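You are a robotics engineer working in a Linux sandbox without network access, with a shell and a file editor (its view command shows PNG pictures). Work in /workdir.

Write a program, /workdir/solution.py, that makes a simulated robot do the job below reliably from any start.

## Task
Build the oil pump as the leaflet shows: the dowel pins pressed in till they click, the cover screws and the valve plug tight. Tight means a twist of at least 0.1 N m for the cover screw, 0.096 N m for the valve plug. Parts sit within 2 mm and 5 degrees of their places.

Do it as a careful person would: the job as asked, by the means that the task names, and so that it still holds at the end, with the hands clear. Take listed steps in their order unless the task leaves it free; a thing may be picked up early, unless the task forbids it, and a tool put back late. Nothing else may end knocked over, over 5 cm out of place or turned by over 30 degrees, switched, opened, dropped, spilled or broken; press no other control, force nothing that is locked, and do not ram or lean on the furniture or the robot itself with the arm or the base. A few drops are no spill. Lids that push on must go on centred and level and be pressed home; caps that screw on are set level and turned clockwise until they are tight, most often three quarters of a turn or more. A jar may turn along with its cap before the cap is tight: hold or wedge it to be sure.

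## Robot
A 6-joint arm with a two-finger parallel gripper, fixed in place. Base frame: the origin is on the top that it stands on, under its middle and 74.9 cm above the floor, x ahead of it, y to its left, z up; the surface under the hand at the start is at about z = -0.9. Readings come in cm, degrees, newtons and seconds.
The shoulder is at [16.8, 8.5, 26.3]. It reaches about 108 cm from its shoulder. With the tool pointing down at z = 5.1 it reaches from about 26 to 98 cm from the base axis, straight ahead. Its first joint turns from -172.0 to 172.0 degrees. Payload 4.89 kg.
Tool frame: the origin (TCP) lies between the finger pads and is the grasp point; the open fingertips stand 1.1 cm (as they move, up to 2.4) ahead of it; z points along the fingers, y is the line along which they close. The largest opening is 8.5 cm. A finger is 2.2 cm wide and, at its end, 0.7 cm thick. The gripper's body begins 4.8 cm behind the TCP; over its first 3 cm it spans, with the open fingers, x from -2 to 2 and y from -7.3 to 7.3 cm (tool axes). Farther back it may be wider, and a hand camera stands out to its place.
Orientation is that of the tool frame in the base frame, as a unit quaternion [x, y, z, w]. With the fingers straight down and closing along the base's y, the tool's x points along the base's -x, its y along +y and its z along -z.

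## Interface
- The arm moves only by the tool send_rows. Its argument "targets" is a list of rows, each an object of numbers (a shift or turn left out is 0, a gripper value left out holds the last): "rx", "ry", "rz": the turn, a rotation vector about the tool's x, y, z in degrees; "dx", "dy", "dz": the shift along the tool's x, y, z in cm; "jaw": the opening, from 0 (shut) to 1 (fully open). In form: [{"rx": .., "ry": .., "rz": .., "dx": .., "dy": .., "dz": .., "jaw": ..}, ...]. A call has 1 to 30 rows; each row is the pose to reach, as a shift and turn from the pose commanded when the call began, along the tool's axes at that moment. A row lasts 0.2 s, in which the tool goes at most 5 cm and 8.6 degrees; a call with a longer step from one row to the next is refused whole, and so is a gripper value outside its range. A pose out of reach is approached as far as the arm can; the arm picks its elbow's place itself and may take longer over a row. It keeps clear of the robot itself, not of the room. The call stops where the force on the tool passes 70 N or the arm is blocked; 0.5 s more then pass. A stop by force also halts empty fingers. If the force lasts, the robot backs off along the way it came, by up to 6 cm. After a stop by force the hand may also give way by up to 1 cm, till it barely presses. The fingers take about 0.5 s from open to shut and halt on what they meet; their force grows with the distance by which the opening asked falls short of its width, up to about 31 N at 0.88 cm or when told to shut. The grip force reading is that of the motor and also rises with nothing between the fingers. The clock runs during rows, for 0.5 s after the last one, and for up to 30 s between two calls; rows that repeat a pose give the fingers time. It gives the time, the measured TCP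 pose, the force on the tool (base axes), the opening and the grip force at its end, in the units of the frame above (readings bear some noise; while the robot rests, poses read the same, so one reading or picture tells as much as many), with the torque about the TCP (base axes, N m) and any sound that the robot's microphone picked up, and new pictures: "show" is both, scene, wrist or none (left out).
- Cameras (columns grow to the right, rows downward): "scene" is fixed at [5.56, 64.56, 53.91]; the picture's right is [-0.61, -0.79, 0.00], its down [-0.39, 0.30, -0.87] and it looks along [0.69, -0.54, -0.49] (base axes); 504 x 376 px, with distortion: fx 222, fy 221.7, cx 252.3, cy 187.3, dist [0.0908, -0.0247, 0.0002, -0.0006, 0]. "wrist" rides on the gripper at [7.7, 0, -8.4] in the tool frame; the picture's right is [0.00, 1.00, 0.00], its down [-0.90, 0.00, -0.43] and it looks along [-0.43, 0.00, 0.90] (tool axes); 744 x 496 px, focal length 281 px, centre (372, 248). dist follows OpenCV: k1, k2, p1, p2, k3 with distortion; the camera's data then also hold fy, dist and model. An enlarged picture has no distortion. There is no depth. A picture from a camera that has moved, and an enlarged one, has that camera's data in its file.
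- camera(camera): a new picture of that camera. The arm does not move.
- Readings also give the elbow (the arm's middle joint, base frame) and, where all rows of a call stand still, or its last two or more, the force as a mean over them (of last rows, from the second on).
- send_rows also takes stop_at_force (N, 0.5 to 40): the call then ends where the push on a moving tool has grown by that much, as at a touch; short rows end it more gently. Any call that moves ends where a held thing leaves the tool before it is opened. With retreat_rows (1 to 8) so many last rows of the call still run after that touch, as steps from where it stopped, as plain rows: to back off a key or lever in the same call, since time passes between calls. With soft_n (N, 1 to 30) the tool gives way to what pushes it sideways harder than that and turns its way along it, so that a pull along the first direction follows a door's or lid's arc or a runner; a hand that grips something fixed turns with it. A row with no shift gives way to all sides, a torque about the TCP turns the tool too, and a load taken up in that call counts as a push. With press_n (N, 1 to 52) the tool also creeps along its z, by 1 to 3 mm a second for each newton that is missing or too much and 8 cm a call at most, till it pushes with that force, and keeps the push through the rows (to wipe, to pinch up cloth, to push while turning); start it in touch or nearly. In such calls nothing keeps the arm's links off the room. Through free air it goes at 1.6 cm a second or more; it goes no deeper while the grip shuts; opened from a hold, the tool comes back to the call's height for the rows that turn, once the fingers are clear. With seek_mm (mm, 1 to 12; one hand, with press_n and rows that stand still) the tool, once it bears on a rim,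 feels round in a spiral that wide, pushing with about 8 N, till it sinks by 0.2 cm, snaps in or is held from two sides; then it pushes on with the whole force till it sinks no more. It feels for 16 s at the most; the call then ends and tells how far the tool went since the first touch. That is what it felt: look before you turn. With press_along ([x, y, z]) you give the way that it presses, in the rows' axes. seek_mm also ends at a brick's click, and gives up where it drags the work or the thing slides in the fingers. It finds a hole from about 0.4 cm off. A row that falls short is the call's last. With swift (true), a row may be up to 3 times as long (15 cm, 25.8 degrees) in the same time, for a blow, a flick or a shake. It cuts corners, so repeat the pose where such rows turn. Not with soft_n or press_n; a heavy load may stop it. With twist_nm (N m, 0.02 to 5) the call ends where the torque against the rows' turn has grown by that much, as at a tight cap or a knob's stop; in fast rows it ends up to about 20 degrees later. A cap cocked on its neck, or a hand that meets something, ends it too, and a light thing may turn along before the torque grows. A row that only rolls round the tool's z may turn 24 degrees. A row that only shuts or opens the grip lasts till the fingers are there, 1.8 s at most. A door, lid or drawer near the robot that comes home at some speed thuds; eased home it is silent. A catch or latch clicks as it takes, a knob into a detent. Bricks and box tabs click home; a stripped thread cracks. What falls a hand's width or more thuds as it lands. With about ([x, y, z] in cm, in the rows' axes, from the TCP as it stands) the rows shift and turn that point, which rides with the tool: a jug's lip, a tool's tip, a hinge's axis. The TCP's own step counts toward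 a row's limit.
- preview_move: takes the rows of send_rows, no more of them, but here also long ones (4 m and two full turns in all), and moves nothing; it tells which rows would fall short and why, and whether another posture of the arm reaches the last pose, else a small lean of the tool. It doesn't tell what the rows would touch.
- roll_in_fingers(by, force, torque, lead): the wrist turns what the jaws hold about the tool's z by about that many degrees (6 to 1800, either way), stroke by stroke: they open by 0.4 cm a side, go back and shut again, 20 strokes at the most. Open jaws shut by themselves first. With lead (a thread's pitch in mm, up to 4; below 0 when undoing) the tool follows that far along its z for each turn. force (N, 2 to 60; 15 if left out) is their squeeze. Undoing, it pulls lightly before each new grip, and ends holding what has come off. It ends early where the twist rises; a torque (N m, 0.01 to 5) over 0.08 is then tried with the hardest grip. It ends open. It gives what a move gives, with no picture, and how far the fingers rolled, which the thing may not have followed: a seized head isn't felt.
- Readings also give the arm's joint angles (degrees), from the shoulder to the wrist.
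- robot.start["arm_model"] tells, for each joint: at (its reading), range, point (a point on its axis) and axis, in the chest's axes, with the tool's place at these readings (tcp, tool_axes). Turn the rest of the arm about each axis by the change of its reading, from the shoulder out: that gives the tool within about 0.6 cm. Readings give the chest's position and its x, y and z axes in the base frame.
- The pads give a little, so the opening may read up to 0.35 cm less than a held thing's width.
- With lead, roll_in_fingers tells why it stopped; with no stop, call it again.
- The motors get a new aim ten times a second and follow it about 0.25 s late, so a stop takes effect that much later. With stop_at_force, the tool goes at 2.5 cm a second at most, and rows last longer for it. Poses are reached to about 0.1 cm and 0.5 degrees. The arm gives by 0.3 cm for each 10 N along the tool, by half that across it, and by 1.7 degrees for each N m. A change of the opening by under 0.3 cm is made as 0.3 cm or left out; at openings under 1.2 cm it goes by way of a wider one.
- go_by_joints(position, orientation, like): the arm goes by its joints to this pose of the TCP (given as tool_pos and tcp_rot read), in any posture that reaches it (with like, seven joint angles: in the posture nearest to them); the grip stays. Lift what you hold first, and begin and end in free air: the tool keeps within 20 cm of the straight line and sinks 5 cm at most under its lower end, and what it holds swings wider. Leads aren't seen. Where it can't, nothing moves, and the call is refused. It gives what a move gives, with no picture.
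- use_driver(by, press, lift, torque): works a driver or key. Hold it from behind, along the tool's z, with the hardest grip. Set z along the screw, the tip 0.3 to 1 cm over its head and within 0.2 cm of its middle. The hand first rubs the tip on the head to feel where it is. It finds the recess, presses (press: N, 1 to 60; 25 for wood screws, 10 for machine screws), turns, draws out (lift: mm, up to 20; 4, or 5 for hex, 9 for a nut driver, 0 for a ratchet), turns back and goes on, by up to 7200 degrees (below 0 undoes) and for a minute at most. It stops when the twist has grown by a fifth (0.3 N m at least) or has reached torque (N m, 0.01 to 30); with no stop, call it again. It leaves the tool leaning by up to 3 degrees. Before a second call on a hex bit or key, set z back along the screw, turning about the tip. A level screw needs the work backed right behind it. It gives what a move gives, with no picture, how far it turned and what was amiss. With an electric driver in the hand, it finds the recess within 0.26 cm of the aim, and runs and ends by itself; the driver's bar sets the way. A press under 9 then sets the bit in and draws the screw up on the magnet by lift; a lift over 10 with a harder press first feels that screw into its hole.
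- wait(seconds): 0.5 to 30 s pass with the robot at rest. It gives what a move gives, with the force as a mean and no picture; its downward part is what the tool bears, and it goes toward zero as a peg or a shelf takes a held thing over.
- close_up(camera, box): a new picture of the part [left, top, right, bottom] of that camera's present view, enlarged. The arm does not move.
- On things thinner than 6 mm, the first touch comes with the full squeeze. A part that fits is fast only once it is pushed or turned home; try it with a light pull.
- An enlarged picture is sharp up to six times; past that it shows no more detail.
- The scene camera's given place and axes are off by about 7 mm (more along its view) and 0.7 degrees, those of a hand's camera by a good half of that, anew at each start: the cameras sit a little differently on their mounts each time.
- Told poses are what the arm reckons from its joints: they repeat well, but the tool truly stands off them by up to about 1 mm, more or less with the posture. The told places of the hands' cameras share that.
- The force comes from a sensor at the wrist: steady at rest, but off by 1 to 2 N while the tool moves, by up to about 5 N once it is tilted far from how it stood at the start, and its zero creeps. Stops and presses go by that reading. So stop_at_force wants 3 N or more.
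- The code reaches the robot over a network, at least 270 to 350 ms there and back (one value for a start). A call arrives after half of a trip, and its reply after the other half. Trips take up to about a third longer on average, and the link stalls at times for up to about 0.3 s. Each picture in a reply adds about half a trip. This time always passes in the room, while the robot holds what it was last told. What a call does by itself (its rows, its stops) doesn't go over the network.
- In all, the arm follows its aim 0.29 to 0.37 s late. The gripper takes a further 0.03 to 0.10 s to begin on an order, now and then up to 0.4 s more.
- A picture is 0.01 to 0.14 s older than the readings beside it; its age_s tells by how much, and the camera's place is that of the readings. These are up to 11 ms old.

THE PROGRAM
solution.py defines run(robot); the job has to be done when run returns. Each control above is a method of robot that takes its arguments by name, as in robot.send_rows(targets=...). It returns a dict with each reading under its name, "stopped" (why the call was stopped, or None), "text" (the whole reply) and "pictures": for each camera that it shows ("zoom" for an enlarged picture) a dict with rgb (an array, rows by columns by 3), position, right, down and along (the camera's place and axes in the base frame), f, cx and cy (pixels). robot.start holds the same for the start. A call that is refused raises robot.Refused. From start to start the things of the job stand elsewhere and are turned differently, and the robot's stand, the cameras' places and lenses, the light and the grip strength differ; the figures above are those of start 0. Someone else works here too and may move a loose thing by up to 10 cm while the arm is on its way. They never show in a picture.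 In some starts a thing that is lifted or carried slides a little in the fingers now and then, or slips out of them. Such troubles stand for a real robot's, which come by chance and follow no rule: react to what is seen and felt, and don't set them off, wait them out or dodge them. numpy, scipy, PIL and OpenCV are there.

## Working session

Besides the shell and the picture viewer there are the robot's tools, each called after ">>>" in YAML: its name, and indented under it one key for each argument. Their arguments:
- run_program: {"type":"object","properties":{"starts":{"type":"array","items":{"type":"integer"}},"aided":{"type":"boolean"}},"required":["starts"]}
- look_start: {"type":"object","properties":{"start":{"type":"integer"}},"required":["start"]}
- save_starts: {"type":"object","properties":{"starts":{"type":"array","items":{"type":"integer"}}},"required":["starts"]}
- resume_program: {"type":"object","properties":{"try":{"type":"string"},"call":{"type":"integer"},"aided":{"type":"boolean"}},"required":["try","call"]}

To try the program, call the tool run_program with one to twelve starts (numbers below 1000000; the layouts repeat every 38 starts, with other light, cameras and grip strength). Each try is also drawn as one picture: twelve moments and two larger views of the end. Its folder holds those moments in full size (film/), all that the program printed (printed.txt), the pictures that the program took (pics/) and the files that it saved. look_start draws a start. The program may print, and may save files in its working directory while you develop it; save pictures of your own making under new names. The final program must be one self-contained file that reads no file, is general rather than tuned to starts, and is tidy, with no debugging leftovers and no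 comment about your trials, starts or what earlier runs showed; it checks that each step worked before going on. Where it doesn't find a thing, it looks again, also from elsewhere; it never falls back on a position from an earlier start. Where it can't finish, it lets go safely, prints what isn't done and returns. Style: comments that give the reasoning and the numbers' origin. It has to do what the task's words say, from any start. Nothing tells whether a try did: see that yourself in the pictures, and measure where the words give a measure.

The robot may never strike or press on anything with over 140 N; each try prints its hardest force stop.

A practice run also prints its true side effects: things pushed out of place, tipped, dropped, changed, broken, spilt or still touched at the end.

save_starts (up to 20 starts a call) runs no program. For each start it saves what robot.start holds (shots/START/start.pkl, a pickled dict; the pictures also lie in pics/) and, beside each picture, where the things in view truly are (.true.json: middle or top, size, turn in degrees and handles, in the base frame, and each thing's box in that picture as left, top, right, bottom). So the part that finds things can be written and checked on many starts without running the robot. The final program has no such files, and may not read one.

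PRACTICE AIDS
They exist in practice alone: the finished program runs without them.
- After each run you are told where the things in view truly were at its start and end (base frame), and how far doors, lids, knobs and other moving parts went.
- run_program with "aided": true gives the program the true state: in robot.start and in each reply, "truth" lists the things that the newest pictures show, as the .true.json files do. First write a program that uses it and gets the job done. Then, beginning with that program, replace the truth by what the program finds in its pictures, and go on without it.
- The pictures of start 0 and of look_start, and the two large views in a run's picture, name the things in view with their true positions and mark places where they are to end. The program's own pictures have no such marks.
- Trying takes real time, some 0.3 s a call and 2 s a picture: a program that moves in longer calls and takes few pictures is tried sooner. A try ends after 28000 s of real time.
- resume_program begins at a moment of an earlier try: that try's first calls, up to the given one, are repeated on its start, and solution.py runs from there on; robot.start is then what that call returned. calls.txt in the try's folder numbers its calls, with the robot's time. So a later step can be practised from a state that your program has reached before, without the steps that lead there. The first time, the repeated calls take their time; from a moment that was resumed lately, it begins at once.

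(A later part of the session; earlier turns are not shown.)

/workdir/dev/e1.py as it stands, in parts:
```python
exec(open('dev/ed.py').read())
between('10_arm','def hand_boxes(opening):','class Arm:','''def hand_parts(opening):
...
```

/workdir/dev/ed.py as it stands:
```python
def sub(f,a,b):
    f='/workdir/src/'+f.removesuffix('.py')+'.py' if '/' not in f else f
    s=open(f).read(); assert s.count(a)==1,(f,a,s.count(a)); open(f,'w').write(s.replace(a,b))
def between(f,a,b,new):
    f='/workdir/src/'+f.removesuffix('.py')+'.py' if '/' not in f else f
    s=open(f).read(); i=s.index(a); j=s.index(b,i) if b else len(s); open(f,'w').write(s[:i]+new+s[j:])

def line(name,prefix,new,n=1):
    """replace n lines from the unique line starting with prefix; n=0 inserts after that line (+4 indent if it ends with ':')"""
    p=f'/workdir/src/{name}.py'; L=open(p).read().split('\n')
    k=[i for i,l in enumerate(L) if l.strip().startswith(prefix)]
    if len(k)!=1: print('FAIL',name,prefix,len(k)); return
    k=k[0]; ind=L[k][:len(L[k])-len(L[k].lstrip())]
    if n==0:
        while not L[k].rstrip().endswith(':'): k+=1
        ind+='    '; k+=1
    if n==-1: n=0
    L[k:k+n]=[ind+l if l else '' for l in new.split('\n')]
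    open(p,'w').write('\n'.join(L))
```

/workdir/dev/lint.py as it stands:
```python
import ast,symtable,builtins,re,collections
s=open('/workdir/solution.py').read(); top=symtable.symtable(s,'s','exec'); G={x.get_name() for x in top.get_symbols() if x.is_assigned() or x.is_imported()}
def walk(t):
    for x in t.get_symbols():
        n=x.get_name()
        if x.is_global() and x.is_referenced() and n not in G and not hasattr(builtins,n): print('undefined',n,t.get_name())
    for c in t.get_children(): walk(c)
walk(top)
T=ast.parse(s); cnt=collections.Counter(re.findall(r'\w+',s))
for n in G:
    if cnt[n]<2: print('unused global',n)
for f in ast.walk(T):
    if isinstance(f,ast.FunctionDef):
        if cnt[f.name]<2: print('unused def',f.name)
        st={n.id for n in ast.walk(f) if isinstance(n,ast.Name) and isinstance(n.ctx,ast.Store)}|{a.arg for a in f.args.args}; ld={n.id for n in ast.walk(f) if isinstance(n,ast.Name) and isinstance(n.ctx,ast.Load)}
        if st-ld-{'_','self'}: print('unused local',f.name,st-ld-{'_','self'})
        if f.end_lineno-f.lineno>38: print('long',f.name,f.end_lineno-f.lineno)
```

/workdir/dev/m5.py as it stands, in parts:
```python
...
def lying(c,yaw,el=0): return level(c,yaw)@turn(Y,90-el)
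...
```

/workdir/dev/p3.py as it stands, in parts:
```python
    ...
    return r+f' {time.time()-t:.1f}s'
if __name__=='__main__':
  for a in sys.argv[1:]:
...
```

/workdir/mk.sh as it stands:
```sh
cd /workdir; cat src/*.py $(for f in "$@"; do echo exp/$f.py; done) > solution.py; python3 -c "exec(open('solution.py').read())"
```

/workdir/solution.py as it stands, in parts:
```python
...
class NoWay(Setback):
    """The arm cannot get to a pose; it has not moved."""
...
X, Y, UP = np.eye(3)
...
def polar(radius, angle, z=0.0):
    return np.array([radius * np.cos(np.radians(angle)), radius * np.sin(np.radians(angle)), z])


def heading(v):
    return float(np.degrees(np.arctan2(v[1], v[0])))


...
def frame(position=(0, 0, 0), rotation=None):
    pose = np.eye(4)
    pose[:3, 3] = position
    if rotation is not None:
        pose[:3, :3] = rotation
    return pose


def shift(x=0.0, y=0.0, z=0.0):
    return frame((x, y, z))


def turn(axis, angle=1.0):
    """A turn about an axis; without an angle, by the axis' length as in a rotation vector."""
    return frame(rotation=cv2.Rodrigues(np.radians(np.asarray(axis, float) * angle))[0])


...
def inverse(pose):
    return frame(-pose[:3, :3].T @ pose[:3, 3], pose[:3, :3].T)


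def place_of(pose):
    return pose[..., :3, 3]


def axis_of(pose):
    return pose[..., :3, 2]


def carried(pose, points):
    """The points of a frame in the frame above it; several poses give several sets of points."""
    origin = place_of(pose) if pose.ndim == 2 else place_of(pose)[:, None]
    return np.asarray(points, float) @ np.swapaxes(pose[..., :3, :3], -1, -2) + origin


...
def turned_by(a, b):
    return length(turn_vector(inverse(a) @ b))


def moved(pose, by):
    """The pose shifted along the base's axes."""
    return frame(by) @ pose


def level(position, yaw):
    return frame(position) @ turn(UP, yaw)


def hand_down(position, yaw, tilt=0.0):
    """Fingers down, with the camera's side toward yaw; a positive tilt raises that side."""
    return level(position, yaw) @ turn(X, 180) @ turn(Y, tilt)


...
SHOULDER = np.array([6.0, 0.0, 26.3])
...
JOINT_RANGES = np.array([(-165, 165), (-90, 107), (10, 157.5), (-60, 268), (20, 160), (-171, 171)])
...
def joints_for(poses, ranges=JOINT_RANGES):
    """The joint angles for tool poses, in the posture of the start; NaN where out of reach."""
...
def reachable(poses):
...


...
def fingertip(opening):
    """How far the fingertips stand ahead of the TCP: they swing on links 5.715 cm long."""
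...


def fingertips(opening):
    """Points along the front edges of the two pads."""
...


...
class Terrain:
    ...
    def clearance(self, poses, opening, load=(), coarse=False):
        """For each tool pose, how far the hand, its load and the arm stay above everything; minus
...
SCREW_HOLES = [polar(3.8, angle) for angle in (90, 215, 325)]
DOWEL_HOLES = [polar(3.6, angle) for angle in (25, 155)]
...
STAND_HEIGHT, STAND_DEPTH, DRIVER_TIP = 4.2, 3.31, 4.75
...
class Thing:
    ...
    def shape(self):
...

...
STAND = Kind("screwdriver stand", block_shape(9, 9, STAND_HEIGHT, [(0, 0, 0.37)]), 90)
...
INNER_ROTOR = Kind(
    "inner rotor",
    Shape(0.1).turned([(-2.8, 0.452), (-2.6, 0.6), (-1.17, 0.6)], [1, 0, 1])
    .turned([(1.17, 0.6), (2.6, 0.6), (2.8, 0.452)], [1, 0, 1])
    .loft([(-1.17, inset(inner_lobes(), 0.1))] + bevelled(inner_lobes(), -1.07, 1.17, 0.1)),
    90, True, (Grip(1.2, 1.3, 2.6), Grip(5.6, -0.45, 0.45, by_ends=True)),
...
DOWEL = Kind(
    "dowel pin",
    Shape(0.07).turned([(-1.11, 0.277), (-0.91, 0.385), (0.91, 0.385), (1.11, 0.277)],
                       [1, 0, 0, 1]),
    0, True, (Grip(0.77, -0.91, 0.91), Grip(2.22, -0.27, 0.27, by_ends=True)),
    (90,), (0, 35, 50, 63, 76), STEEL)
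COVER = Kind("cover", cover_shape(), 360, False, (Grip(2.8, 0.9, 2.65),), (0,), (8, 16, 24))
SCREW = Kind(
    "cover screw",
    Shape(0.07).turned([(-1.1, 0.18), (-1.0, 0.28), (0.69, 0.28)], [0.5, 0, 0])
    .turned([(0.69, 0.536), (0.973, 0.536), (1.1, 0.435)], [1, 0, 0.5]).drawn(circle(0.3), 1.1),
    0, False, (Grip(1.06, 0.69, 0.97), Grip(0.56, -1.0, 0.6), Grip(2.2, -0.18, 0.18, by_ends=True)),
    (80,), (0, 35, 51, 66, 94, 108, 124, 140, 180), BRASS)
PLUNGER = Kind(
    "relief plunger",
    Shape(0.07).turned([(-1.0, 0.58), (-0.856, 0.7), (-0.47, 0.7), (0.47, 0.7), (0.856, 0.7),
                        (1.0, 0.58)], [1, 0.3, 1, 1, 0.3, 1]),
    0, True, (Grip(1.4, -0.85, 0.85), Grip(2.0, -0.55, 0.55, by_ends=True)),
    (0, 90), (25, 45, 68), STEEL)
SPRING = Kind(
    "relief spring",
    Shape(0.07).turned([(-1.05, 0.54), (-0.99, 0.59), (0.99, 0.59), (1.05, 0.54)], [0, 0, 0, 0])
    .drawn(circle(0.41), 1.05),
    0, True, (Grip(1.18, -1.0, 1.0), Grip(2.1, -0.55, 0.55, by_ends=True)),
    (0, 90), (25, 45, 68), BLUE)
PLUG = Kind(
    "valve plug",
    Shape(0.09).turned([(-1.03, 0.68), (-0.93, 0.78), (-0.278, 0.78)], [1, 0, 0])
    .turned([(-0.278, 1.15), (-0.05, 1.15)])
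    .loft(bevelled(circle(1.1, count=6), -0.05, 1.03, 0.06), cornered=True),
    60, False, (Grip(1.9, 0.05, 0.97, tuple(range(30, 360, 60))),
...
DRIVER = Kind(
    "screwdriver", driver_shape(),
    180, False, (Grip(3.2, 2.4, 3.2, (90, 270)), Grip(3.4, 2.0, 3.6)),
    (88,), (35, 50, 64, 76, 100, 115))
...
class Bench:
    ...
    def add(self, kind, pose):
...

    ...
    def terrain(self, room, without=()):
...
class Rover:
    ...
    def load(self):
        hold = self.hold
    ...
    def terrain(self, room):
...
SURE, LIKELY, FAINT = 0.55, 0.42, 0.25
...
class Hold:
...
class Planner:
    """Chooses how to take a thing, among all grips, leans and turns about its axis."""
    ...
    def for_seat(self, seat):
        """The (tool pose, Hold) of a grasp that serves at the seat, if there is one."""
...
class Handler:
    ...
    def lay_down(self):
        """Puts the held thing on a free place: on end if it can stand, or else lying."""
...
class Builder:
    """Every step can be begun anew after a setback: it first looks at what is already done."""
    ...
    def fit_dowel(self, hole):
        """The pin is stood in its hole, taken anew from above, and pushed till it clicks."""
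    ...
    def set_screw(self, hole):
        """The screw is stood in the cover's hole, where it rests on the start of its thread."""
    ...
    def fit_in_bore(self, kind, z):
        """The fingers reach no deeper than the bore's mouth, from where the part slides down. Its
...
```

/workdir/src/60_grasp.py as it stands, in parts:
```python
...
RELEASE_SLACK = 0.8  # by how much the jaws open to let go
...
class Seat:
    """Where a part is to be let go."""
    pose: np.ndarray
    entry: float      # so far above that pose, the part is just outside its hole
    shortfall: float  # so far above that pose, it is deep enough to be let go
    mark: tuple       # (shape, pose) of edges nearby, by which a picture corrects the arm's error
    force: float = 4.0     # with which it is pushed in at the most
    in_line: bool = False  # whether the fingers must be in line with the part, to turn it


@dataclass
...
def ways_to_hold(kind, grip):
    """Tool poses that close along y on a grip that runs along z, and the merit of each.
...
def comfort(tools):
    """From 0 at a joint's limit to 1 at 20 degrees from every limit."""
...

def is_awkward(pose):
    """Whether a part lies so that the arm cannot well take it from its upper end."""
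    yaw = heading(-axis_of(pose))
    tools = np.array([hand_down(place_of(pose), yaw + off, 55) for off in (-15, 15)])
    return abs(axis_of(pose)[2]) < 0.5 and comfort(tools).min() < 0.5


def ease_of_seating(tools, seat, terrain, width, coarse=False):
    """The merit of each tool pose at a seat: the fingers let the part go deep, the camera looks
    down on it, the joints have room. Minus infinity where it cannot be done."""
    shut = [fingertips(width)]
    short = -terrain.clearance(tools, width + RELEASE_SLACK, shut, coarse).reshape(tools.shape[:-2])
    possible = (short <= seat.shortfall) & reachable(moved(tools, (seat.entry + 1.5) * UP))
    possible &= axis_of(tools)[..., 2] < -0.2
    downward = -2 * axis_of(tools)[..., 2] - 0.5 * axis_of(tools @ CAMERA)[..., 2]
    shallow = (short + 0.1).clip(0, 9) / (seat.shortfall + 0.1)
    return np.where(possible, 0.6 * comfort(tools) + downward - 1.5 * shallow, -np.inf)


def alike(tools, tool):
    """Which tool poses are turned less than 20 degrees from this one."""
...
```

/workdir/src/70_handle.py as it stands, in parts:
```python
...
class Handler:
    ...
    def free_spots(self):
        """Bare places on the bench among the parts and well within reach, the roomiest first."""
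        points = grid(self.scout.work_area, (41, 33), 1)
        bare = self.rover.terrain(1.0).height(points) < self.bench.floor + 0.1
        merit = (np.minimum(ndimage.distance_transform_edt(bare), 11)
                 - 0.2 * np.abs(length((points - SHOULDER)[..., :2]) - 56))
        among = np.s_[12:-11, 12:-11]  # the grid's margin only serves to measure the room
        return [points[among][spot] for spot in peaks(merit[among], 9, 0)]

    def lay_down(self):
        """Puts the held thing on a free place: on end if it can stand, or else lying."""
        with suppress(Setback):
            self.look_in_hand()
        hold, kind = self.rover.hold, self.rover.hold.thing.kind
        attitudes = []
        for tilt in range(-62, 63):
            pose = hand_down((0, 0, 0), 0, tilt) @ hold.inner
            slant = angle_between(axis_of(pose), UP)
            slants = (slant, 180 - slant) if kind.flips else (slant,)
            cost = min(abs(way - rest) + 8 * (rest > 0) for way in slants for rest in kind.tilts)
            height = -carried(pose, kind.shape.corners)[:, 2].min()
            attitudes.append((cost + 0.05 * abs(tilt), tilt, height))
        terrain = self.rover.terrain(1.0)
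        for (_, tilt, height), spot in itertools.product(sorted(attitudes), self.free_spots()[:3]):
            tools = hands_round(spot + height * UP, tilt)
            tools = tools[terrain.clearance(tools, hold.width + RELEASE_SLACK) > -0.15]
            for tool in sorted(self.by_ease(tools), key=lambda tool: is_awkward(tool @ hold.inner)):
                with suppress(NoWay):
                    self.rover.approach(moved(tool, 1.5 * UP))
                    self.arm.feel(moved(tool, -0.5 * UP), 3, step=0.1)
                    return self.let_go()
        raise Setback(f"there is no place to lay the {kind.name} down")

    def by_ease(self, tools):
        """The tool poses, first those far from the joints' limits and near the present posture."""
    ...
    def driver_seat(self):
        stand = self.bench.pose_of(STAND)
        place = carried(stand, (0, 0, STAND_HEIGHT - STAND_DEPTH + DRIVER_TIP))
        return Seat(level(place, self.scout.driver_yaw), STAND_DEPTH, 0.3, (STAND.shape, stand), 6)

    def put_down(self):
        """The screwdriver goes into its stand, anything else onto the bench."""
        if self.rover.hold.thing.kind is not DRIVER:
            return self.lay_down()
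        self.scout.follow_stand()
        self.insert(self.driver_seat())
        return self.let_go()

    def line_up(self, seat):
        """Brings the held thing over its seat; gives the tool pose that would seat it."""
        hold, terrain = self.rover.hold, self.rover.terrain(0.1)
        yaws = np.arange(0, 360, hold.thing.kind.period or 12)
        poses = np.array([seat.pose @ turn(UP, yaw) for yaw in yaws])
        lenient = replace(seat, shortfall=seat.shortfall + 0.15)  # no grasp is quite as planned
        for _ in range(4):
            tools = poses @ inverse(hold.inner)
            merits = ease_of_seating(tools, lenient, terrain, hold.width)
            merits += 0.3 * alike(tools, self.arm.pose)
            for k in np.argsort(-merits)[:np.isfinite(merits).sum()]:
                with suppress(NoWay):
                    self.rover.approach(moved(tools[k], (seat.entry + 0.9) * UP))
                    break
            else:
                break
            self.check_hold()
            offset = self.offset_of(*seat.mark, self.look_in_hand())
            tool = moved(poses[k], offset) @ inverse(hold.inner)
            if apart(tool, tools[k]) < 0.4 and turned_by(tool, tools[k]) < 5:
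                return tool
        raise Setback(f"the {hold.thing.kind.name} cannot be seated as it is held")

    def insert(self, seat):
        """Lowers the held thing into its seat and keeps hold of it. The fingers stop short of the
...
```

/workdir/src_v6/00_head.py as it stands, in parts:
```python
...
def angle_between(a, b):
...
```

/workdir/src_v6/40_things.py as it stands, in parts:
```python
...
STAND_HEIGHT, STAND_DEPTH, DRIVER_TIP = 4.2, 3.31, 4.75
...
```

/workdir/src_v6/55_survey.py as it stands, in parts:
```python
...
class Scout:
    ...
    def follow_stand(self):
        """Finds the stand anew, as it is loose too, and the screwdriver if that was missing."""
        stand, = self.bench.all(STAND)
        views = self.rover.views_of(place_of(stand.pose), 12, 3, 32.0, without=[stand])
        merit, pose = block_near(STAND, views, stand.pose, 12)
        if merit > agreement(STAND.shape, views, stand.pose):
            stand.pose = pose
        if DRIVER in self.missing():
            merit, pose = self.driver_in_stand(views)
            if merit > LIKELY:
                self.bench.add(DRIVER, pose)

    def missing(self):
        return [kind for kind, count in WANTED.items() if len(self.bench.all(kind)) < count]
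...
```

```bash
cd /workdir && sed -n '/STEP tightening/,/STEP the relief plunger/p' runs/057_start24358/log.txt | cut -c1-250; echo; sed -n '/STEP dowel pin 2/,/STEP the relief plunger/p' runs/057_start26973/log.txt | cut -c1-200 | grep -v -E "hover|mark" | head -150
```

```text
[583 863] STEP tightening the cover screws
[592 876]  locate screwdriver True 0.55 [21.36 13.52 -0.39] t0.3 h96 y22.0 moved 0.02
[594 876]  grasp w3.2 open4.7 lean0 tilt0 cam-0.0 tipmid [0.   0.   2.36]
[598 883]    hover [ 0.04 -0.04 -0.07] 0.68
[605 898]    in hand [-0.   -0.02  0.11] [ 0.  1. -0.] 0.75 3.18
[605 898]    mark [0.02 0.01 0.07] 0.68
[607 961]    ! 645.0 None ['turned: 645.0'] [-0.06  3.74 11.23] t178.5 h57 y-107.7 F[0.1, 0.7, -0.8] Tz0.02 o3.18 
[612 966]    in hand [0.02 0.01 0.01] [-0.  1. -0.] 0.76 3.18
[612 966]    mark [0.02 0.   0.05] 0.67
[614 1024]    ! 827.0 None ['turned: 827.0'] [-0.04  3.76 10.96] t178.5 h58 y-104.3 F[0.0, 0.8, -0.6] Tz0.02 o3.18 
[619 1030]    in hand [-0.02 -0.02 -0.01] [-0.  0.  0.] 0.74 3.18
[619 1030]    mark [0.01 0.01 0.07] 0.66
[621 1083]    ! 653.0 None ['turned: 653.0'] [-0.15  3.59 10.83] t177.7 h48 y-117.3 F[-0.1, 0.4, -0.6] Tz0.02 o3.18 
[626 1088]    in hand [ 0.02  0.01 -0.  ] [-0.  0.  0.] 0.75 3.18
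[626 1088]    mark [0.02 0.01 0.04] 0.66
[628 1108]    ! 79.0 the twist has grown ['turned: 79.0', 'stopped: the twist has grown'] [-0.08  3.69 10.21] t179.9 h142 y55.0 F[-0.3, 0.6, 1.1] Tz0.02 o3.18 
[633 1114]    in hand [-0.01 -0.   -0.03] [-0. -0.  0.] 0.74 3.18
[633 1114]    mark [-0.02 -0.01  0.08] 0.70
[635 1179]    ! 904.0 None ['turned: 904.0'] [-2.92 -2.   11.09] t179.4 h137 y-113.2 F[-0.1, 0.5, -1.0] Tz0.02 o3.18 
[640 1184]    in hand [0.06 0.03 0.01] [ 0.  1. -0.] 0.79 3.18
[640 1184]    mark [0.02 0.01 0.02] 0.45
[642 1246]    ! 592.0 None ['turned: 592.0'] [-2.88 -1.98 10.9 ] t179.2 h102 y-115.7 F[-0.2, 0.5, -0.5] Tz0.0 o3.18 
[647 1250]    in hand [ 0.01 -0.02 -0.02] [0. 0. 1.] 0.77 3.18
[647 1250]    mark [0.02 0.   0.04] 0.44
[649 1305]    ! 550.0 the twist has grown ['turned: 550.0', 'stopped: the twist has grown'] [-2.91 -2.09 10.19] t177.4 h167 y-40.2 F[-0.1, 0.7, 0.7] Tz-0.3 o3.18 
[654 1313]    in hand [-0.04  0.02 -0.03] [-0. -0. -0.] 0.69 3.18
[654 1313]    mark [-0.03  0.02  0.07] 0.58
[656 1372]    ! 482.0 None ['turned: 482.0'] [ 3.39 -1.93 11.13] t179.0 h170 y-110.5 F[-0.4, 0.4, -0.6] Tz0.01 o3.18 
[661 1382]    in hand [ 0.01 -0.03 -0.  ] [-0.  0. -0.] 0.72 3.18
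[661 1382]    mark [-0.01  0.01  0.06] 0.61
[663 1434]    ! 727.0 None ['turned: 727.0'] [ 3.42 -1.83 10.89] t178.6 h146 y-98.3 F[-0.3, 0.6, -0.6] Tz0.01 o3.18 
[668 1443]    in hand [0.03 0.02 0.03] [-0.  1. -0.] 0.69 3.18
[668 1443]    mark [-0.01  0.01  0.07] 0.58
[670 1505]    ! 844.0 None ['turned: 844.0'] [ 3.42 -1.84 10.76] t178.3 h121 y-104.5 F[0.0, 0.0, -0.7] Tz0.01 o3.18 
[675 1515]    in hand [ 0.05  0.01 -0.03] [0. 1. 0.] 0.69 3.18
[675 1515]    mark [-0.01  0.01  0.03] 0.59
[684 1526] SETBACK the screwdriver cannot be seated as it is held 
[706 1553]    in hand [ 0.01 -0.02 -0.05] [-0.  0. -0.] 0.71 3.18
[710 1568]    feel True [ 0.02 -0.07  0.43] F[0.6, 0.9, -0.1] Tz0.09 o3.18 
[712 1572]  laid [ 11.7  -13.86  -4.1 ] t66.7 h-101 y81.9
[713 1574] STEP tightening the cover screws
[722 1584]  locate screwdriver True 0.67 [ 11.61 -13.97  -4.64] t82.7 h-104 y-110.6 moved 0.55
[724 1584]  grasp w3.2 open4.7 lean38 tilt45 cam-0.7 tipmid [0.23 0.   1.52]
[728 1598]    hover [0.08 0.04 0.08] 0.79
[744 1622]    in hand [-0.15 -0.01  0.14] [-1. -0.  0.] 0.88 3.15
[744 1622]    mark [ 0.02 -0.   -0.01] 0.56
[746 1631]    feel False [-0.03  0.01 -0.11] F[0.3, 0.8, 1.7] Tz0.1 o3.15 
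[758 1645]  locate screwdriver True 0.62 [21.49 13.51 -0.38] t0.3 h75 y22.2 moved 0.11
[760 1645]  grasp w3.2 open4.7 lean0 tilt0 cam-0.0 tipmid [0.  0.  2.6]
[764 1652]    hover [ 0.07 -0.05 -0.11] 0.73
[771 1664]    in hand [-0.01 -0.08  0.05] [ 1.  1. -2.] 0.74 3.18
[771 1664]    mark [-0.01 -0.01  0.05] 0.57
[773 1702]    ! 128.0 the twist has grown ['turned: 128.0', 'stopped: the twist has grown'] [ 3.13 -2.06 10.49] t178.2 h-66 y109.3 F[0.1, 0.2, 1.3] Tz-0.17 o3.18 
[783 1714] SETBACK the screwdriver cannot be seated as it is held 
[805 1739]    in hand [0.07 0.02 0.03] [-0.  0.  1.] 0.73 3.18
[809 1753]    feel True [-0.03  0.03  0.43] F[0.3, 0.8, 0.4] Tz0.07 o3.18 
[811 1756]  laid [  9.48 -13.78  -3.81] t63.3 h-70 y112.8
[812 1758] STEP tightening the cover screws
[821 1770]  locate screwdriver True 0.61 [  9.51 -13.97  -4.6 ] t81.9 h-69 y-57.8 moved 0.82
[830 1780]  locate screwdriver True 0.64 [  9.5  -13.96  -4.62] t82.3 h-69 y-68.9 moved 0.03
[832 1780]  grasp w3.2 open4.7 lean38 tilt44 cam-0.7 tipmid [0.23 0.   1.52]
[836 1792]    hover [0.02 0.09 0.04] 0.75
[852 1816]    in hand [-0.1  -0.01  0.11] [-0. -0.  1.] 0.87 3.15
[852 1816]    mark [ 0.03 -0.03  0.05] 0.54
[854 1825]    feel False [-0.03  0.03 -0.13] F[0.0, 0.8, 1.7] Tz0.1 o3.15 
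[866 1838]  locate screwdriver True 0.65 [21.5  13.54 -0.41] t0.3 h68 y22.2 moved 0.06
[875 1849]  seated cover screw 0.77 [ 0.    3.86 -0.  ] t3.5 h-95 y-0.0
[884 1859]  seated cover screw 0.84 [-3.16 -2.17  0.02] t2.2 h-24 y0.0
[893 1869]  seated cover screw 0.70 [ 3.07 -2.18  0.02] t0.2 h5 y0.0
[893 1869] STEP the relief plunger

[506 689] STEP dowel pin 2
[521 708] sort_out (16, 16) ['dowel pin']
[530 719]  examine [ 7.6 -3.6 -4.9] [(0.15, 'dowel pin'), (0.0, 'dowel pin')] NOTHING
[539 729]  examine [ 5.7  0.9 -1.7] [(0.0, 'dowel pin'), (0.0, 'dowel pin')] NOTHING
[548 739]  examine [-9.  -2.5 -5.8] [(0.37, 'dowel pin'), (0.38, 'dowel pin')] NOTHING
[557 750]  examine [ 5.5 -2.1 -1.6] [(0.32, 'dowel pin'), (0.0, 'dowel pin')] NOTHING
[566 759]  examine [  8.7 -12.1  -5.4] [(0.0, 'dowel pin'), (0.0, 'dowel pin')] NOTHING
[575 771]  examine [-7.8  5.4 -5.4] [(0.0, 'dowel pin'), (0.0, 'dowel pin')] NOTHING
[575 771]   still missing ['dowel pin']
[584 780]  examine [ 4.8  2.  -4.6] [(0.0, 'dowel pin'), (0.0, 'dowel pin')] NOTHING
[593 789]  examine [ 6.4  2.  -4.6] [(0.0, 'dowel pin'), (0.0, 'dowel pin')] NOTHING
[602 800]  examine [ 6.9 -2.2 -4.6] [(0.01, 'dowel pin'), (0.01, 'dowel pin')] NOTHING
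[611 809]  examine [ 4.9 -3.  -4.6] [(0.0, 'dowel pin'), (0.0, 'dowel pin')] NOTHING
[659 843] sort_out (55, 36) ['dowel pin']
[668 861]  examine [-8.6 15.8 -5.7] [(0.82, 'dowel pin')] [-8.59 15.72 -5.6 ] t89.2 h-31 y-31.0
[668 861]   still missing []
[677 870]  locate dowel pin True 0.85 [-8.6  15.74 -5.57] t89.7 h-31 y-30.1 moved 0.03
[679 870]  grasp w2.22 open2.8 lean90 tilt0 cam0.0 tipmid [0.31 0.81 0.  ]
[687 885]    in hand [-0.03  0.02 -0.03] [-0.  0.  0.] 0.98 2.21
[691 899]    feel True [0.05 0.1  0.54] F[0.5, -0.2, 0.9] Tz0.01 o2.21 
[693 902]  laid [ 34.16 -19.93  -5.59] t90.0 h10 y-85.6
[703 915]  locate dowel pin True 0.80 [ 34.18 -19.63  -5.58] t89.7 h-170 y-171.3 moved 0.30
[705 915]  grasp w0.77 open2.3 lean30 tilt60 cam0.9 tipmid [-0.66  0.   -0.11]
[714 934]    ! None stopped in row 11: the held thing left the tool; the commanded pose is now the measured on [] [ 18.25 -15.4    8.1 ] t131.3 h-8 y57.7 F[1.9, 0.4, -0.3] Tz0.2 o0.0 thud
[714 934] SETBACK a move ended early: stopped in row 11: the held thing left the tool; the commanded pose is now the measured on 
[715 935] STEP dowel pin 2
[724 945]  locate dowel pin False 0.05 [ 19.98 -16.16  -5.33] t68.9 h-162 y-93.8 moved 0.00
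[739 963] sort_out (16, 16) ['dowel pin']
[748 974]  examine [ 8.1 -3.6 -4.9] [(0.01, 'dowel pin'), (0.0, 'dowel pin')] NOTHING
[757 985]  examine [  9.  -12.3  -5.4] [(0.0, 'dowel pin'), (0.0, 'dowel pin')] NOTHING
[766 994]  examine [ 16.1 -16.2  -5.4] [(0.0, 'dowel pin'), (0.0, 'dowel pin')] NOTHING
[766 994]   still missing ['dowel pin']
[781 1010] sort_out (16, 16) ['dowel pin']
[790 1021]  examine [ 7.7 -3.5 -4.9] [(0.0, 'dowel pin'), (0.01, 'dowel pin')] NOTHING
[799 1032]  examine [-7.8  0.2 -5.9] [(0.0, 'dowel pin'), (0.31, 'dowel pin')] NOTHING
[808 1044]  examine [ 5.7  0.4 -1.6] [(0.0, 'dowel pin'), (0.39, 'dowel pin')] NOTHING
[817 1056]  examine [  7.3 -12.   -5.4] [(0.0, 'dowel pin'), (0.0, 'dowel pin')] NOTHING
[826 1066]  examine [-5.9  7.3 -5.4] [(0.0, 'dowel pin'), (0.0, 'dowel pin')] NOTHING
[835 1075]  examine [-8.2  5.1 -5.4] [(0.0, 'dowel pin'), (0.33, 'dowel pin')] NOTHING
[844 1085]  examine [-2.9  8.8 -5.4] [(0.22, 'dowel pin'), (0.26, 'dowel pin')] NOTHING
[844 1085]   still missing ['dowel pin']
[853 1096]  examine [ 4.8  2.  -4.6] [(0.0, 'dowel pin'), (0.0, 'dowel pin')] NOTHING
[862 1106]  examine [ 6.4  2.  -4.6] [(0.0, 'dowel pin'), (0.0, 'dowel pin')] NOTHING
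[871 1116]  examine [ 6.9 -2.2 -4.6] [(0.0, 'dowel pin'), (0.0, 'dowel pin')] NOTHING
[880 1126]  examine [ 4.9 -3.  -4.6] [(0.0, 'dowel pin'), (0.0, 'dowel pin')] NOTHING
[928 1160] sort_out (55, 36) ['dowel pin']
[937 1175]  examine [ 8.  -3.6 -4.9] [(0.0, 'dowel pin'), (0.03, 'dowel pin')] NOTHING
[946 1185]  examine [ -6.4 -24.3  -5.8] [(0.86, 'dowel pin')] [ -6.37 -24.55  -5.57] t90.7 h11 y-169.4
[946 1185]   still missing []
[955 1196]  locate dowel pin True 0.81 [ -6.36 -24.54  -5.61] t89.6 h10 y11.4 moved 0.05
[957 1196]  grasp w0.77 open2.3 lean45 tilt45 cam-0.7 tipmid [-0.49  0.   -0.11]
[968 1221]    in hand [-0.02 -0.05  0.01] [ 0. -0.  0.] 0.81 0.81
[970 1226]    feel False [0.04 0.03 0.29] F[1.6, 0.1, 3.0] Tz0.17 o0.81 
[981 1238]  seated dowel pin 0.84 [-3.22  1.52  0.69] t1.1 h-155 y-0.0
[994 1257]    ! None None [] [-3.3   1.47  2.71] t179.7 h167 y24.8 F[-2.5, 0.1, 10.7] Tz0.04 o0.81 snap
[1006 1270]  seated dowel pin 0.69 [-3.29  1.52  0.06] t2.4 h176 y-0.0
[1006 1270] STEP the cover
[1015 1280]  locate cover True 0.69 [-10.25  10.32  -5.95] t0.1 h-165 y-158.4 moved 0.01
[1017 1280]  grasp w2.8 open4.3 lean0 tilt0 cam-0.0 tipmid [0.   0.   0.86]
[1028 1307]    in hand [ 0.02 -0.02  0.03] [ 0.  0. -0.] 0.77 2.81
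[1030 1314]    feel False [0.08 0.   0.02] F[0.8, 0.2, 4.1] Tz0.06 o2.81 
[1041 1327]  seated cover 0.64 [0.26 0.01 0.05] t0.1 h-122 y0.1
[1041 1327] STEP setting cover screw 1
[1050 1341]  locate cover screw True 0.59 [29.68 16.2  -5.62] t80.6 h-35 y-34.2 moved 0.10
[1052 1341]  grasp w1.06 open2.6 lean30 tilt51 cam0.8 tipmid [-0.51  0.    0.17]
[1063 1365]    in hand [ 0.04  0.03 -0.  ] [ 0. -0. -0.] 0.73 1.04
[1065 1370]    feel True [0.02 0.   0.34] F[1.2, -0.6, 0.1] Tz0.17 o1.04 
[1076 1382]  seated cover screw 0.67 [-0.02  3.78  0.58] t1.4 h-3 y-140.2
[1076 1382] STEP setting cover screw 2
[1085 1393]  locate cover screw True 0.61 [ 23.17 -12.77  -5.61] t80.0 h-130 y-130.2 moved 0.02
[1087 1393]  grasp w1.06 open2.6 lean30 tilt50 cam0.8 tipmid [-0.51  0.    0.29]
[1098 1418]    in hand [-0.03  0.04 -0.08] [-1.  0.  0.] 0.68 1.04
[1100 1423]    feel False [0.03 0.02 0.3 ] F[0.4, 0.4, 0.0] Tz0.02 o1.04 
[1111 1436]  seated cover screw 0.78 [-3.08 -2.17  0.59] t1.0 h-140 y-140.2
[1111 1436] STEP setting cover screw 3
[1120 1447]  locate cover screw True 0.67 [15.19  6.4  -5.65] t79.5 h9 y9.7 moved 0.03
[1122 1447]  grasp w1.06 open1.6 lean75 tilt4 cam-0.1 tipmid [ 0.42 -0.    1.25]
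[1133 1468]    in hand [ 0.05  0.02 -0.08] [-0. -1. -1.] 0.79 1.04
[1135 1474]    feel False [0.03 0.03 0.11] F[-1.3, 2.0, -0.3] Tz0.04 o1.04 
[1146 1486]  seated cover screw 0.67 [ 3.12 -2.15  0.55] t0.7 h-138 y-140.2
[1146 1486] STEP tightening the cover screws
[1155 1496]  locate screwdriver True 0.66 [21.17 15.57 -0.37] t0.1 h-20 y2.0 moved 0.05
[1157 1496]  grasp w3.2 open4.7 lean0 tilt0 cam-0.0 tipmid [0.   0.   2.12]
[1168 1516]    in hand [-0.   -0.02  0.1 ] [0. 1. 0.] 0.78 3.2
[1170 1581]    ! 480.0 None ['turned: 480.0'] [ 0.08  3.89 10.95] t179.2 h-114 y-119.6 F[0.8, 0.4, -1.3] Tz0.04 o3.2 
[1175 1590]    in hand [-0.03 -0.03  0.01] [-0.  0.  0.] 0.76 3.2
[1177 1651]    ! 844.0 None ['turned: 844.0'] [ 0.1   3.93 10.85] t179.8 h102 y-105.4 F[0.4, 0.6, -1.1] Tz0.03 o3.17 
[1182 1659]    in hand [ 0.07  0.02 -0.02] [-0.  1. -5.] 0.78 3.17
[1184 1718]    ! 844.0 None ['turned: 844.0'] [ 0.13  3.81 10.56] t179.1 h81 y-103.8 F[0.8, 0.7, -1.0] Tz0.02 o3.17 
[1189 1726]    in hand [ 0.03  0.02 -0.07] [0. 1. 0.] 0.80 3.17
[1191 1754]    ! 143.0 the twist has grown ['turned: 143.0', 'stopped: the twist has grown'] [0.07 3.86 9.94] t177.4 h-95 y94.5 F[0.7, 0.5, 0.9] Tz0.04 o3.17 
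[1196 1761]    in hand [ 0.04 -0.03 -0.01] [0. 0. 0.] 0.72 3.17
[1198 1820]    ! 482.0 None ['turned: 482.0'] [-2.62 -1.87 10.92] t178.6 h173 y-110.1 F[0.5, 0.3, -1.2] Tz0.02 o3.17 
[1203 1829]    in hand [ 0.03 -0.01  0.01] [-0.  1. -3.] 0.74 3.17
[1216 1849]    in hand [-0.05  0.06 -0.01] [-0.  0.  1.] 0.78 3.17
[1218 1858]    feel False [-0.03  0.01 -0.12] F[0.7, 0.1, 0.0] Tz0.04 o3.17 
[1227 1868]    preview 12 [ -39.   -4.  135.  107.   72. -105.] [-71. -29. 157. 109.  60. -49.] would fall short: row 12 (row 12: the arm would meet the robot's body; short by 0.2 cm and 3.0 degrees; 
[1228 1868]    preview 30 [ -39.   -4.  135.  107.   72. -105.] [-71. -29. 157. 109.  60. -49.] would fall short: row 29, 30 (row 29: the arm would meet the robot's body; short by 0.6 cm and 0.0 degre
[1231 1872]  locate screwdriver True 0.57 [21.2  15.53 -0.39] t0.3 h51 y-176.4 moved 0.15
[1233 1872]  grasp w3.2 open4.7 lean0 tilt0 cam0.0 tipmid [0.   0.   2.12]
[1244 1897]    in hand [-0.04 -0.    0.09] [-0. -0. -0.] 0.77 3.2
[1246 1961]    ! 806.0 None ['turned: 806.0'] [-3.05 -2.26 10.75] t179.8 h106 y-97.3 F[0.7, 0.2, -0.9] Tz0.04 o3.2 
[1251 1969]    in hand [ 0.01 -0.01 -0.02] [ 0. -0.  0.] 0.72 3.2
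[1253 2024]    ! 622.0 None ['turned: 622.0'] [-3.14 -2.28 10.53] t179.6 h34 y-114.1 F[0.4, 0.4, -0.8] Tz0.04 o3.2 
[1258 2033]    in hand [ 0.03  0.01 -0.01] [ 0.  0. -0.] 0.73 3.2
[1260 2063]    ! 142.0 the twist has grown ['turned: 142.0', 'stopped: the twist has grown'] [-3.06 -2.23  9.94] t179.4 h-160 y106.9 F[1.1, 0.4, 0.8] Tz-0.29 o3.2 
[1265 2070]    in hand [-0.03 -0.    0.01] [ 0. -0. -1.] 0.79 3.2
[1267 2129]    ! 716.0 None ['turned: 716.0'] [ 3.14 -2.16 10.85] t179.7 h1 y-90.7 F[0.5, 0.2, -0.9] Tz0.04 o3.2 
[1272 2137]    in hand [ 0.01 -0.01 -0.06] [-0.  0. -0.] 0.79 3.2
[1274 2194]    ! 796.0 None ['turned: 796.0'] [ 3.23 -2.18 10.62] t179.4 h74 y-94.7 F[0.6, 0.3, -1.1] Tz0.02 o3.17 
[1279 2202]    in hand [ 0.02 -0.01  0.  ] [ 0.  0. -3.] 0.80 3.17
[1281 2254]    ! 651.0 the twist has grown ['turned: 651.0', 'stopped: the twist has grown'] [ 3.19 -2.22  9.89] t178.9 h132 y-54.1 F[0.9, 0.2, 0.5] Tz-0.28 o3.17 
[1295 2275]    in hand [-0.    0.07 -0.02] [-0.  0. -4.] 0.75 3.17
[1297 2284]    feel False [-0.06  0.03 -0.14] F[1.3, 0.3, 1.3] Tz0.03 o3.17 
[1306 2294]    preview 12 [ -39.   -4.  135.  107.   72. -105.] [-71. -29. 157. 109.  60. -50.] would fall short: row 12 (row 12: the arm would meet the robot's body; short by 0.2 cm and 4.0 degrees; 
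[1307 2294]    preview 30 [ -39.   -4.  135.  107.   72. -105.] [-71. -29. 157. 109.  60. -50.] would fall short: row 29, 30 (row 29: the arm would meet the robot's body; short by 0.8 cm and 0.0 degre
[1310 2299]  locate screwdriver True 0.60 [21.24 15.62 -0.39] t1.3 h55 y-178.1 moved 0.20
[1319 2310]  seated cover screw 0.82 [-0.01  3.81 -0.03] t1.3 h-59 y0.0
[1328 2320]  seated cover screw 0.73 [-3.14 -2.14  0.01] t1.0 h-57 y0.0
[1337 2329]  seated cover screw 0.76 [ 3.15 -2.18  0.  ] t1.8 h-171 y-0.0
[1337 2329] STEP the relief plunger
```

```bash
cd /workdir && bash mk.sh && cat > dev/laytest.py <<'E'
# offline: where lay_down would put a part held by its ends, and whether it can then be taken for its seat
import sys,glob,pickle,multiprocessing as mp
exec(open('/workdir/solution.py').read())
np.set_printoptions(precision=2,suppress=True,linewidth=170)
cv2.setNumThreads(1)
K={k.name:k for k in list(globals().values()) if isinstance(k,Kind)}
class R:
    class Refused(Exception): pass
    start=dict(tool_pos=[39,-20,34],tcp_rot=[0,1,0,0],opening=2.,wrist_torque=[0,0,0],pictures={'wrist':{}})
    def preview_move(s,**k): return {'text':'ok'}
def one(f):
    d=pickle.load(open(f,'rb')); out=[]; rng=np.random.default_rng(1)
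    for kind in PLUNGER,SPRING,DOWEL,SCREW,PLUG,INNER_ROTOR:
      for rep in range(2):
        B=Builder(R()); b=B.bench; b.floor=d['floor']; b.unseen=d['unseen']
        for n,p,ft in d['things']:
            if K[n] is kind or (ft and (K[n] in (COVER,SCREW) and kind in (DOWEL,INNER_ROTOR) or K[n] is DOWEL and kind is INNER_ROTOR)): continue
            b.add(K[n],p).fitted=ft
        got={}
        def put(kind,seat,*a,**k): got['seat']=seat; raise StopIteration
        B.put=put
        try: {PLUNGER:lambda:B.fit_in_bore(PLUNGER,0),SPRING:lambda:B.fit_in_bore(SPRING,0),DOWEL:lambda:B.fit_dowel(DOWEL_HOLES[rep]),SCREW:lambda:B.set_screw(SCREW_HOLES[rep]),PLUG:B.fit_plug,INNER_ROTOR:B.fit_inner_rotor}[kind]()
        except StopIteration: pass
        arm=B.arm
        while True:
            T=hand_down(carried(b.pump,(9,-4,-2.5)),rng.uniform(0,360))
            if reachable(T): break
        arm.aim=arm.pose=moved(T,5*UP)
        g=[g for g in kind.grips if g.by_ends][0]
        inner=shift(z=fingertip(g.width)-.3)@turn(X,90)
        th=b.add(kind,T@inner); B.rover.hold=Hold(th,g.width,inner,3)
        H=B.handler; H.look_in_hand=lambda:None
        def approach(goal,opening=0):
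            if not reachable(goal): raise NoWay('x')
            arm.aim=arm.pose=moved(goal,-1.5*UP)
        B.rover.approach=approach; arm.feel=lambda *a,**k:False; arm.lift=lambda h:None
        H.lay_down(); arm.aim=arm.pose=moved(arm.pose,15*UP)
        tilt=kind.tilts[-1]; rot=level((0,0,0),heading(axis_of(th.pose)))@turn(Y,tilt)
        th.pose=frame(np.r_[place_of(th.pose)[:2],b.floor-carried(rot,kind.shape.corners)[:,2].min()])@rot
        ok=Planner(B.rover,th).for_seat(got['seat']) is not None
        out.append((kind.name,ok))
    return f,out
if __name__=='__main__':
    F={}
    for run in sorted(glob.glob('/workdir/runs/0[45]*')):
        for f in glob.glob(run+'/d/*_step.pkl'):
            if pickle.load(open(f,'rb'))['step']=='the relief plunger': F[run.split('start')[1]]=f
    print(len(F)); n=bad=0
    with mp.Pool(4) as P:
        for f,out in P.imap(one,F.values()):
            n+=len(out); b=[k for k,ok in out if not ok]; bad+=len(b)
            if b: print(f.split('/')[3],b,flush=True)
    print(bad,'of',n)
E
nproc; export OMP_NUM_THREADS=1 OPENBLAS_NUM_THREADS=1; time python3 dev/laytest.py
cat > /tmp/g.py <<'E'
exec(open('/workdir/solution.py').read())
np.set_printoptions(precision=1,suppress=True)
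for t in (-3,-1,0,1,3): print(t,joints_for(hand_down((33.7,-3.2,9.8),0,t),JOINT_RANGES+(-20,20)))
E
python3 /tmp/g.py
```

```text
2
58
041_start414 ['relief plunger', 'valve plug']
042_start392 ['relief plunger', 'relief plunger', 'dowel pin']
042_start426 ['relief plunger', 'relief plunger']
043_start404 ['relief plunger', 'relief plunger']
043_start412 ['relief plunger']
045_start69346 ['relief plunger', 'valve plug']
045_start75874 ['relief plunger', 'relief plunger', 'dowel pin']
045_start75971 ['relief plunger', 'relief plunger', 'dowel pin']
057_start16462 ['relief plunger', 'relief plunger']
057_start21692 ['relief plunger']
057_start24591 ['relief plunger', 'relief plunger']
057_start73960 ['relief plunger', 'relief plunger', 'dowel pin']
26 of 696
-3 [-33.7  -4.3 155.2 148.4  91.7 146.4]
-1 [-34.7  -5.1 156.6 150.7  90.6 145.3]
0 [-35.3  -5.4 157.3 151.9  90.  144.7]
1 [-35.9  -5.8 158.  153.1  89.4 144.1]
3 [-37.1  -6.4 159.5 155.5  88.2 142.9]
real	1m40.491s
user	3m4.690s
sys	0m12.840s
```

```bash
cd /workdir && cat > /tmp/e.py <<'E'
exec(open('dev/ed.py').read())
between('src/60_grasp.py','def is_awkward','def ease_of_seating','''def awkwardness(pose, terrain):
    """How many things hinder the arm from taking a lying part from its upper end, with the hand
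    leaning by 60 degrees: joints near their limits, or something in the way."""
    yaw = heading(-axis_of(pose))
    tools = np.array([hand_down(place_of(pose) + UP, yaw + off, 60) @ shift(z=-fingertip(2.0))
                      for off in (-15, 0, 15)])
    hindrances = (comfort(tools) < 0.5).sum() + 2 * (terrain.clearance(tools, 2.0) < 0).sum()
    return hindrances * (abs(axis_of(pose)[2]) < 0.5)


''')
sub('src/70_handle.py','''        """Bare places on the bench among the parts and well within reach, the roomiest first."""
''','''        """Bare places on the bench among the parts and well within reach, the roomiest first. The
        place that a held thing came from does not count as bare, since it did not serve."""
''')
sub('src/70_handle.py','bare = self.rover.terrain(1.0).height','bare = self.bench.terrain(1.0).height')
sub('src/70_handle.py','''            tools = tools[terrain.clearance(tools, hold.width + RELEASE_SLACK) > -0.15]
            for tool in sorted(self.by_ease(tools), key=lambda tool: is_awkward(tool @ hold.inner)):
''','''            free = terrain.clearance(tools, hold.width + RELEASE_SLACK) > -0.15
            for tool in sorted(self.by_ease(tools[free]),
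                               key=lambda tool: awkwardness(tool @ hold.inner, terrain)):
''')
sub('src/70_handle.py','''        """The screwdriver goes into its stand, anything else onto the bench."""
        if self.rover.hold.thing.kind is not DRIVER:
            return self.lay_down()
        self.scout.follow_stand()
        self.insert(self.driver_seat())
''','''        """The screwdriver goes into its stand, anything else onto the bench. The stand's hole has
        2 degrees of play, by which the hand leans outward where it would be too near the base."""
        if self.rover.hold.thing.kind is not DRIVER:
            return self.lay_down()
        self.scout.follow_stand()
        seat = self.driver_seat()
        if not reachable(moved(seat.pose, -0.3 * UP) @ inverse(self.rover.hold.inner)):
            outward = heading(place_of(seat.pose) - SHOULDER) - self.scout.driver_yaw
            seat.pose = seat.pose @ turn(polar(2, outward + 90))
        self.insert(seat)
''')
sub('src/70_handle.py','''            merits += 0.3 * alike(tools, self.arm.pose)
''','''            merits += 0.3 * alike(tools, self.arm.pose) + 9 * seat.same_turn * (yaws == 0)
''')
sub('src/70_handle.py','''        return Seat(level(place, self.scout.driver_yaw), STAND_DEPTH, 0.3, (STAND.shape, stand), 6)
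''','''        return Seat(level(place, self.scout.driver_yaw), entry=STAND_DEPTH, shortfall=0.3,
                    mark=(STAND.shape, stand), force=6, same_turn=True)
''')
sub('src/60_grasp.py','''    force: float = 4.0     # with which it is pushed in at the most
    in_line: bool = False  # whether the fingers must be in line with the part, to turn it
''','''    force: float = 4.0       # with which it is pushed in at the most
    in_line: bool = False    # whether the fingers must be in line with the part, to turn it
    same_turn: bool = False  # whether this very turn is wanted, among those that look alike
''')
sub('src/55_survey.py','''        if merit > LIKELY:
            thing.pose = pose
        return merit > LIKELY
''','''        if merit > LIKELY:  # of the turns that look alike, the nearest keeps track of its sides
            turns = [pose @ turn(UP, yaw) for yaw in np.arange(0, 360, kind.period or 360)]
            thing.pose = min(turns, key=lambda turned: turned_by(turned, thing.pose))
        return merit > LIKELY
''')
E
python3 /tmp/e.py && bash mk.sh && python3 dev/lint.py; awk 'length>100' solution.py; export OMP_NUM_THREADS=1 OPENBLAS_NUM_THREADS=1; time python3 dev/laytest.py
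cat > /tmp/g.py <<'E'
exec(open('/workdir/solution.py').read())
np.set_printoptions(precision=1,suppress=True)
p=level((33.7,-3.2,5.1),147); inner=inverse(shift(z=4.7)@turn(X,180))
o=heading(place_of(p)-SHOULDER)-147; q=p@turn(polar(2,o+90))
print(joints_for(p@inverse(inner),JOINT_RANGES+(-20,20)),joints_for(q@inverse(inner),JOINT_RANGES+(-20,20)),carried(q,(0,0,-4.75))-carried(p,(0,0,-4.75)))
E
python3 /tmp/g.py
```

```text
long best 41
long stroke 44
58
0 of 696
[-35.3  -5.4 157.3 151.9  90.   -2.3] [-34.2  -4.4 155.6 149.4  90.9  -1.2] [-0.2  0.   0. ]
real	1m43.988s
user	3m12.376s
sys	0m12.630s
```

```bash
cd /workdir && cat > /tmp/e.py <<'E'
exec(open('dev/ed.py').read())
sub('src/70_handle.py','''            seat.pose = seat.pose @ turn(polar(2, outward + 90))
''','''            pivot = shift(z=STAND_DEPTH / 2 - DRIVER_TIP)
            seat.pose = seat.pose @ pivot @ turn(polar(2, outward + 90)) @ inverse(pivot)
''')
s=open('dev/laytest.py').read()
s=s.replace("rng=np.random.default_rng(1)","rng=np.random.default_rng(abs(hash(f))%9999)")
s=s.replace('''        g=[g for g in kind.grips if g.by_ends][0]
        inner=shift(z=fingertip(g.width)-.3)@turn(X,90)
''','''        G=[g for g in kind.grips if not g.by_ends]; g=G[rng.integers(len(G))]; W,_=ways_to_hold(kind,g)
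        inner=inverse(W[rng.integers(len(W))]); lean=round(angle_between(axis_of(inner),-UP))
''')
s=s.replace("H.lay_down(); arm.aim","""try: H.lay_down()
        except Setback: out.append((f'{kind.name} nolay {lean}',False)); continue
        slant=angle_between(axis_of(th.pose),UP); slant=min(slant,180-slant) if kind.flips else slant; arm.aim""")
s=s.replace("tilt=kind.tilts[-1];","tilt=0 if slant<25 and 0 in kind.tilts else kind.tilts[-1];")
s=s.replace("out.append((kind.name,ok))","out.append((f'{kind.name} lean{lean} slant{slant:.0f}',ok))")
open('dev/laytest2.py','w').write(s)
E
python3 /tmp/e.py && bash mk.sh && export OMP_NUM_THREADS=1 OPENBLAS_NUM_THREADS=1; time python3 dev/laytest2.py
```

```text
58
041_start386 ['dowel pin nolay 180']
041_start387 ['relief spring nolay 180']
041_start409 ['relief spring nolay 180', 'dowel pin nolay 160']
041_start414 ['dowel pin nolay 15', 'cover screw lean180 slant118']
041_start431 ['cover screw nolay 180']
041_start432 ['cover screw nolay 140']
042_start390 ['relief spring nolay 15']
042_start391 ['relief spring nolay 180']
042_start392 ['relief plunger lean30 slant28']
042_start395 ['relief spring nolay 0']
042_start399 ['relief spring nolay 38']
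042_start426 ['relief plunger nolay 0', 'cover screw nolay 160']
042_start445 ['cover screw nolay 180']
042_start493 ['relief plunger nolay 140']
043_start402 ['relief spring nolay 180']
043_start403 ['relief spring nolay 180']
043_start404 ['cover screw lean180 slant118', 'valve plug lean180 slant118']
043_start408 ['relief spring nolay 38']
043_start411 ['dowel pin nolay 160']
043_start412 ['relief spring nolay 38']
043_start413 ['dowel pin nolay 30']
043_start416 ['dowel pin nolay 90']
044_start447 ['relief plunger nolay 0']
045_start14059 ['dowel pin nolay 45']
045_start25563 ['dowel pin nolay 90']
045_start43102 ['dowel pin nolay 52']
045_start69346 ['cover screw lean160 slant111', 'cover screw lean160 slant113', 'valve plug lean180 slant118']
057_start12471 ['cover screw nolay 160']
057_start14039 ['cover screw nolay 90', 'cover screw nolay 160']
057_start21692 ['dowel pin nolay 38']
057_start24358 ['cover screw nolay 160']
057_start24591 ['cover screw lean180 slant133']
057_start30938 ['relief plunger nolay 160']
057_start70693 ['dowel pin nolay 0']
41 of 696
real	2m31.706s
user	4m44.617s
sys	0m14.166s
```

```bash
cd /workdir && cat > /tmp/e.py <<'E'
exec(open('dev/ed.py').read())
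sub('src/70_handle.py','''        """Puts the held thing on a free place: on end if it can stand, or else lying."""
''','''        """Puts the held thing on a free place: on end if it can stand, or else lying. It falls the
        last few millimetres only if the fingertips stand out beyond it at every tilt."""
''')
sub('src/70_handle.py','''            pose = hand_down((0, 0, 0), 0, tilt) @ hold.inner
            slant = angle_between(axis_of(pose), UP)
''','''            hand = hand_down((0, 0, 0), 0, tilt)
            slant = angle_between(axis_of(hand @ hold.inner), UP)
''')
sub('src/70_handle.py','''            height = -carried(pose, kind.shape.corners)[:, 2].min()
            attitudes.append((cost + 0.05 * abs(tilt), tilt, height))
''','''            height = -carried(hand @ hold.inner, kind.shape.corners)[:, 2].min()
            fall = max(-carried(hand, fingertips(hold.width))[:, 2].min() - height - 0.1, 0)
            attitudes.append((cost + 0.05 * abs(tilt) + 300 * fall, tilt, height + fall))
''')
E
python3 /tmp/e.py && bash mk.sh && awk 'length>100' solution.py; export OMP_NUM_THREADS=1 OPENBLAS_NUM_THREADS=1; time python3 dev/laytest2.py; grep -h -E "feel (True|False)|seated (relief|dowel|outer|inner|cover s)" runs/057_*/log.txt | grep -c . ; grep -h "press_on" runs/057_*/log.txt; grep -B3 -h "did not close" runs/057_*/log.txt | cut -c1-160; bash mk.sh dbg dbg2; rm -rf runs/04[4-6]*/pics
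```

```text
58
042_start392 ['valve plug lean180 slant118']
042_start426 ['relief plunger lean140 slant37']
043_start404 ['relief plunger lean15 slant32', 'relief plunger lean115 slant90']
057_start24591 ['cover screw lean180 slant118']
057_start73960 ['valve plug lean180 slant118', 'valve plug lean160 slant98']
7 of 696
348
[463 655]  grasp w2.2 open3.6 lean80 tilt1 cam-0.0 tipmid [ 0.32 -0.2   0.01]
[467 669]    hover [-0.04 -0.03  0.02] 0.38
[469 673]    ! None None [] [13.   -1.37 -2.89] t179.2 h-61 y177.8 F[0.8, -0.6, 15.3] Tz0.0 o0.4 
[470 675] SETBACK the jaws did not close on the cover screw 
--
[506 741]  locate cover screw True 0.72 [ 9.8  -7.02 -5.59] t80.7 h-165 y-164.3 moved 0.02
[507 741]  grasp w1.06 open2.5 lean98 tilt20 cam0.3 tipmid [-0.01  0.81  1.53]
[512 761]    hover [0.01 0.04 0.02] 0.71
[515 767] SETBACK the jaws did not close on the cover screw 
real	2m3.071s
user	3m48.297s
sys	0m13.671s
```

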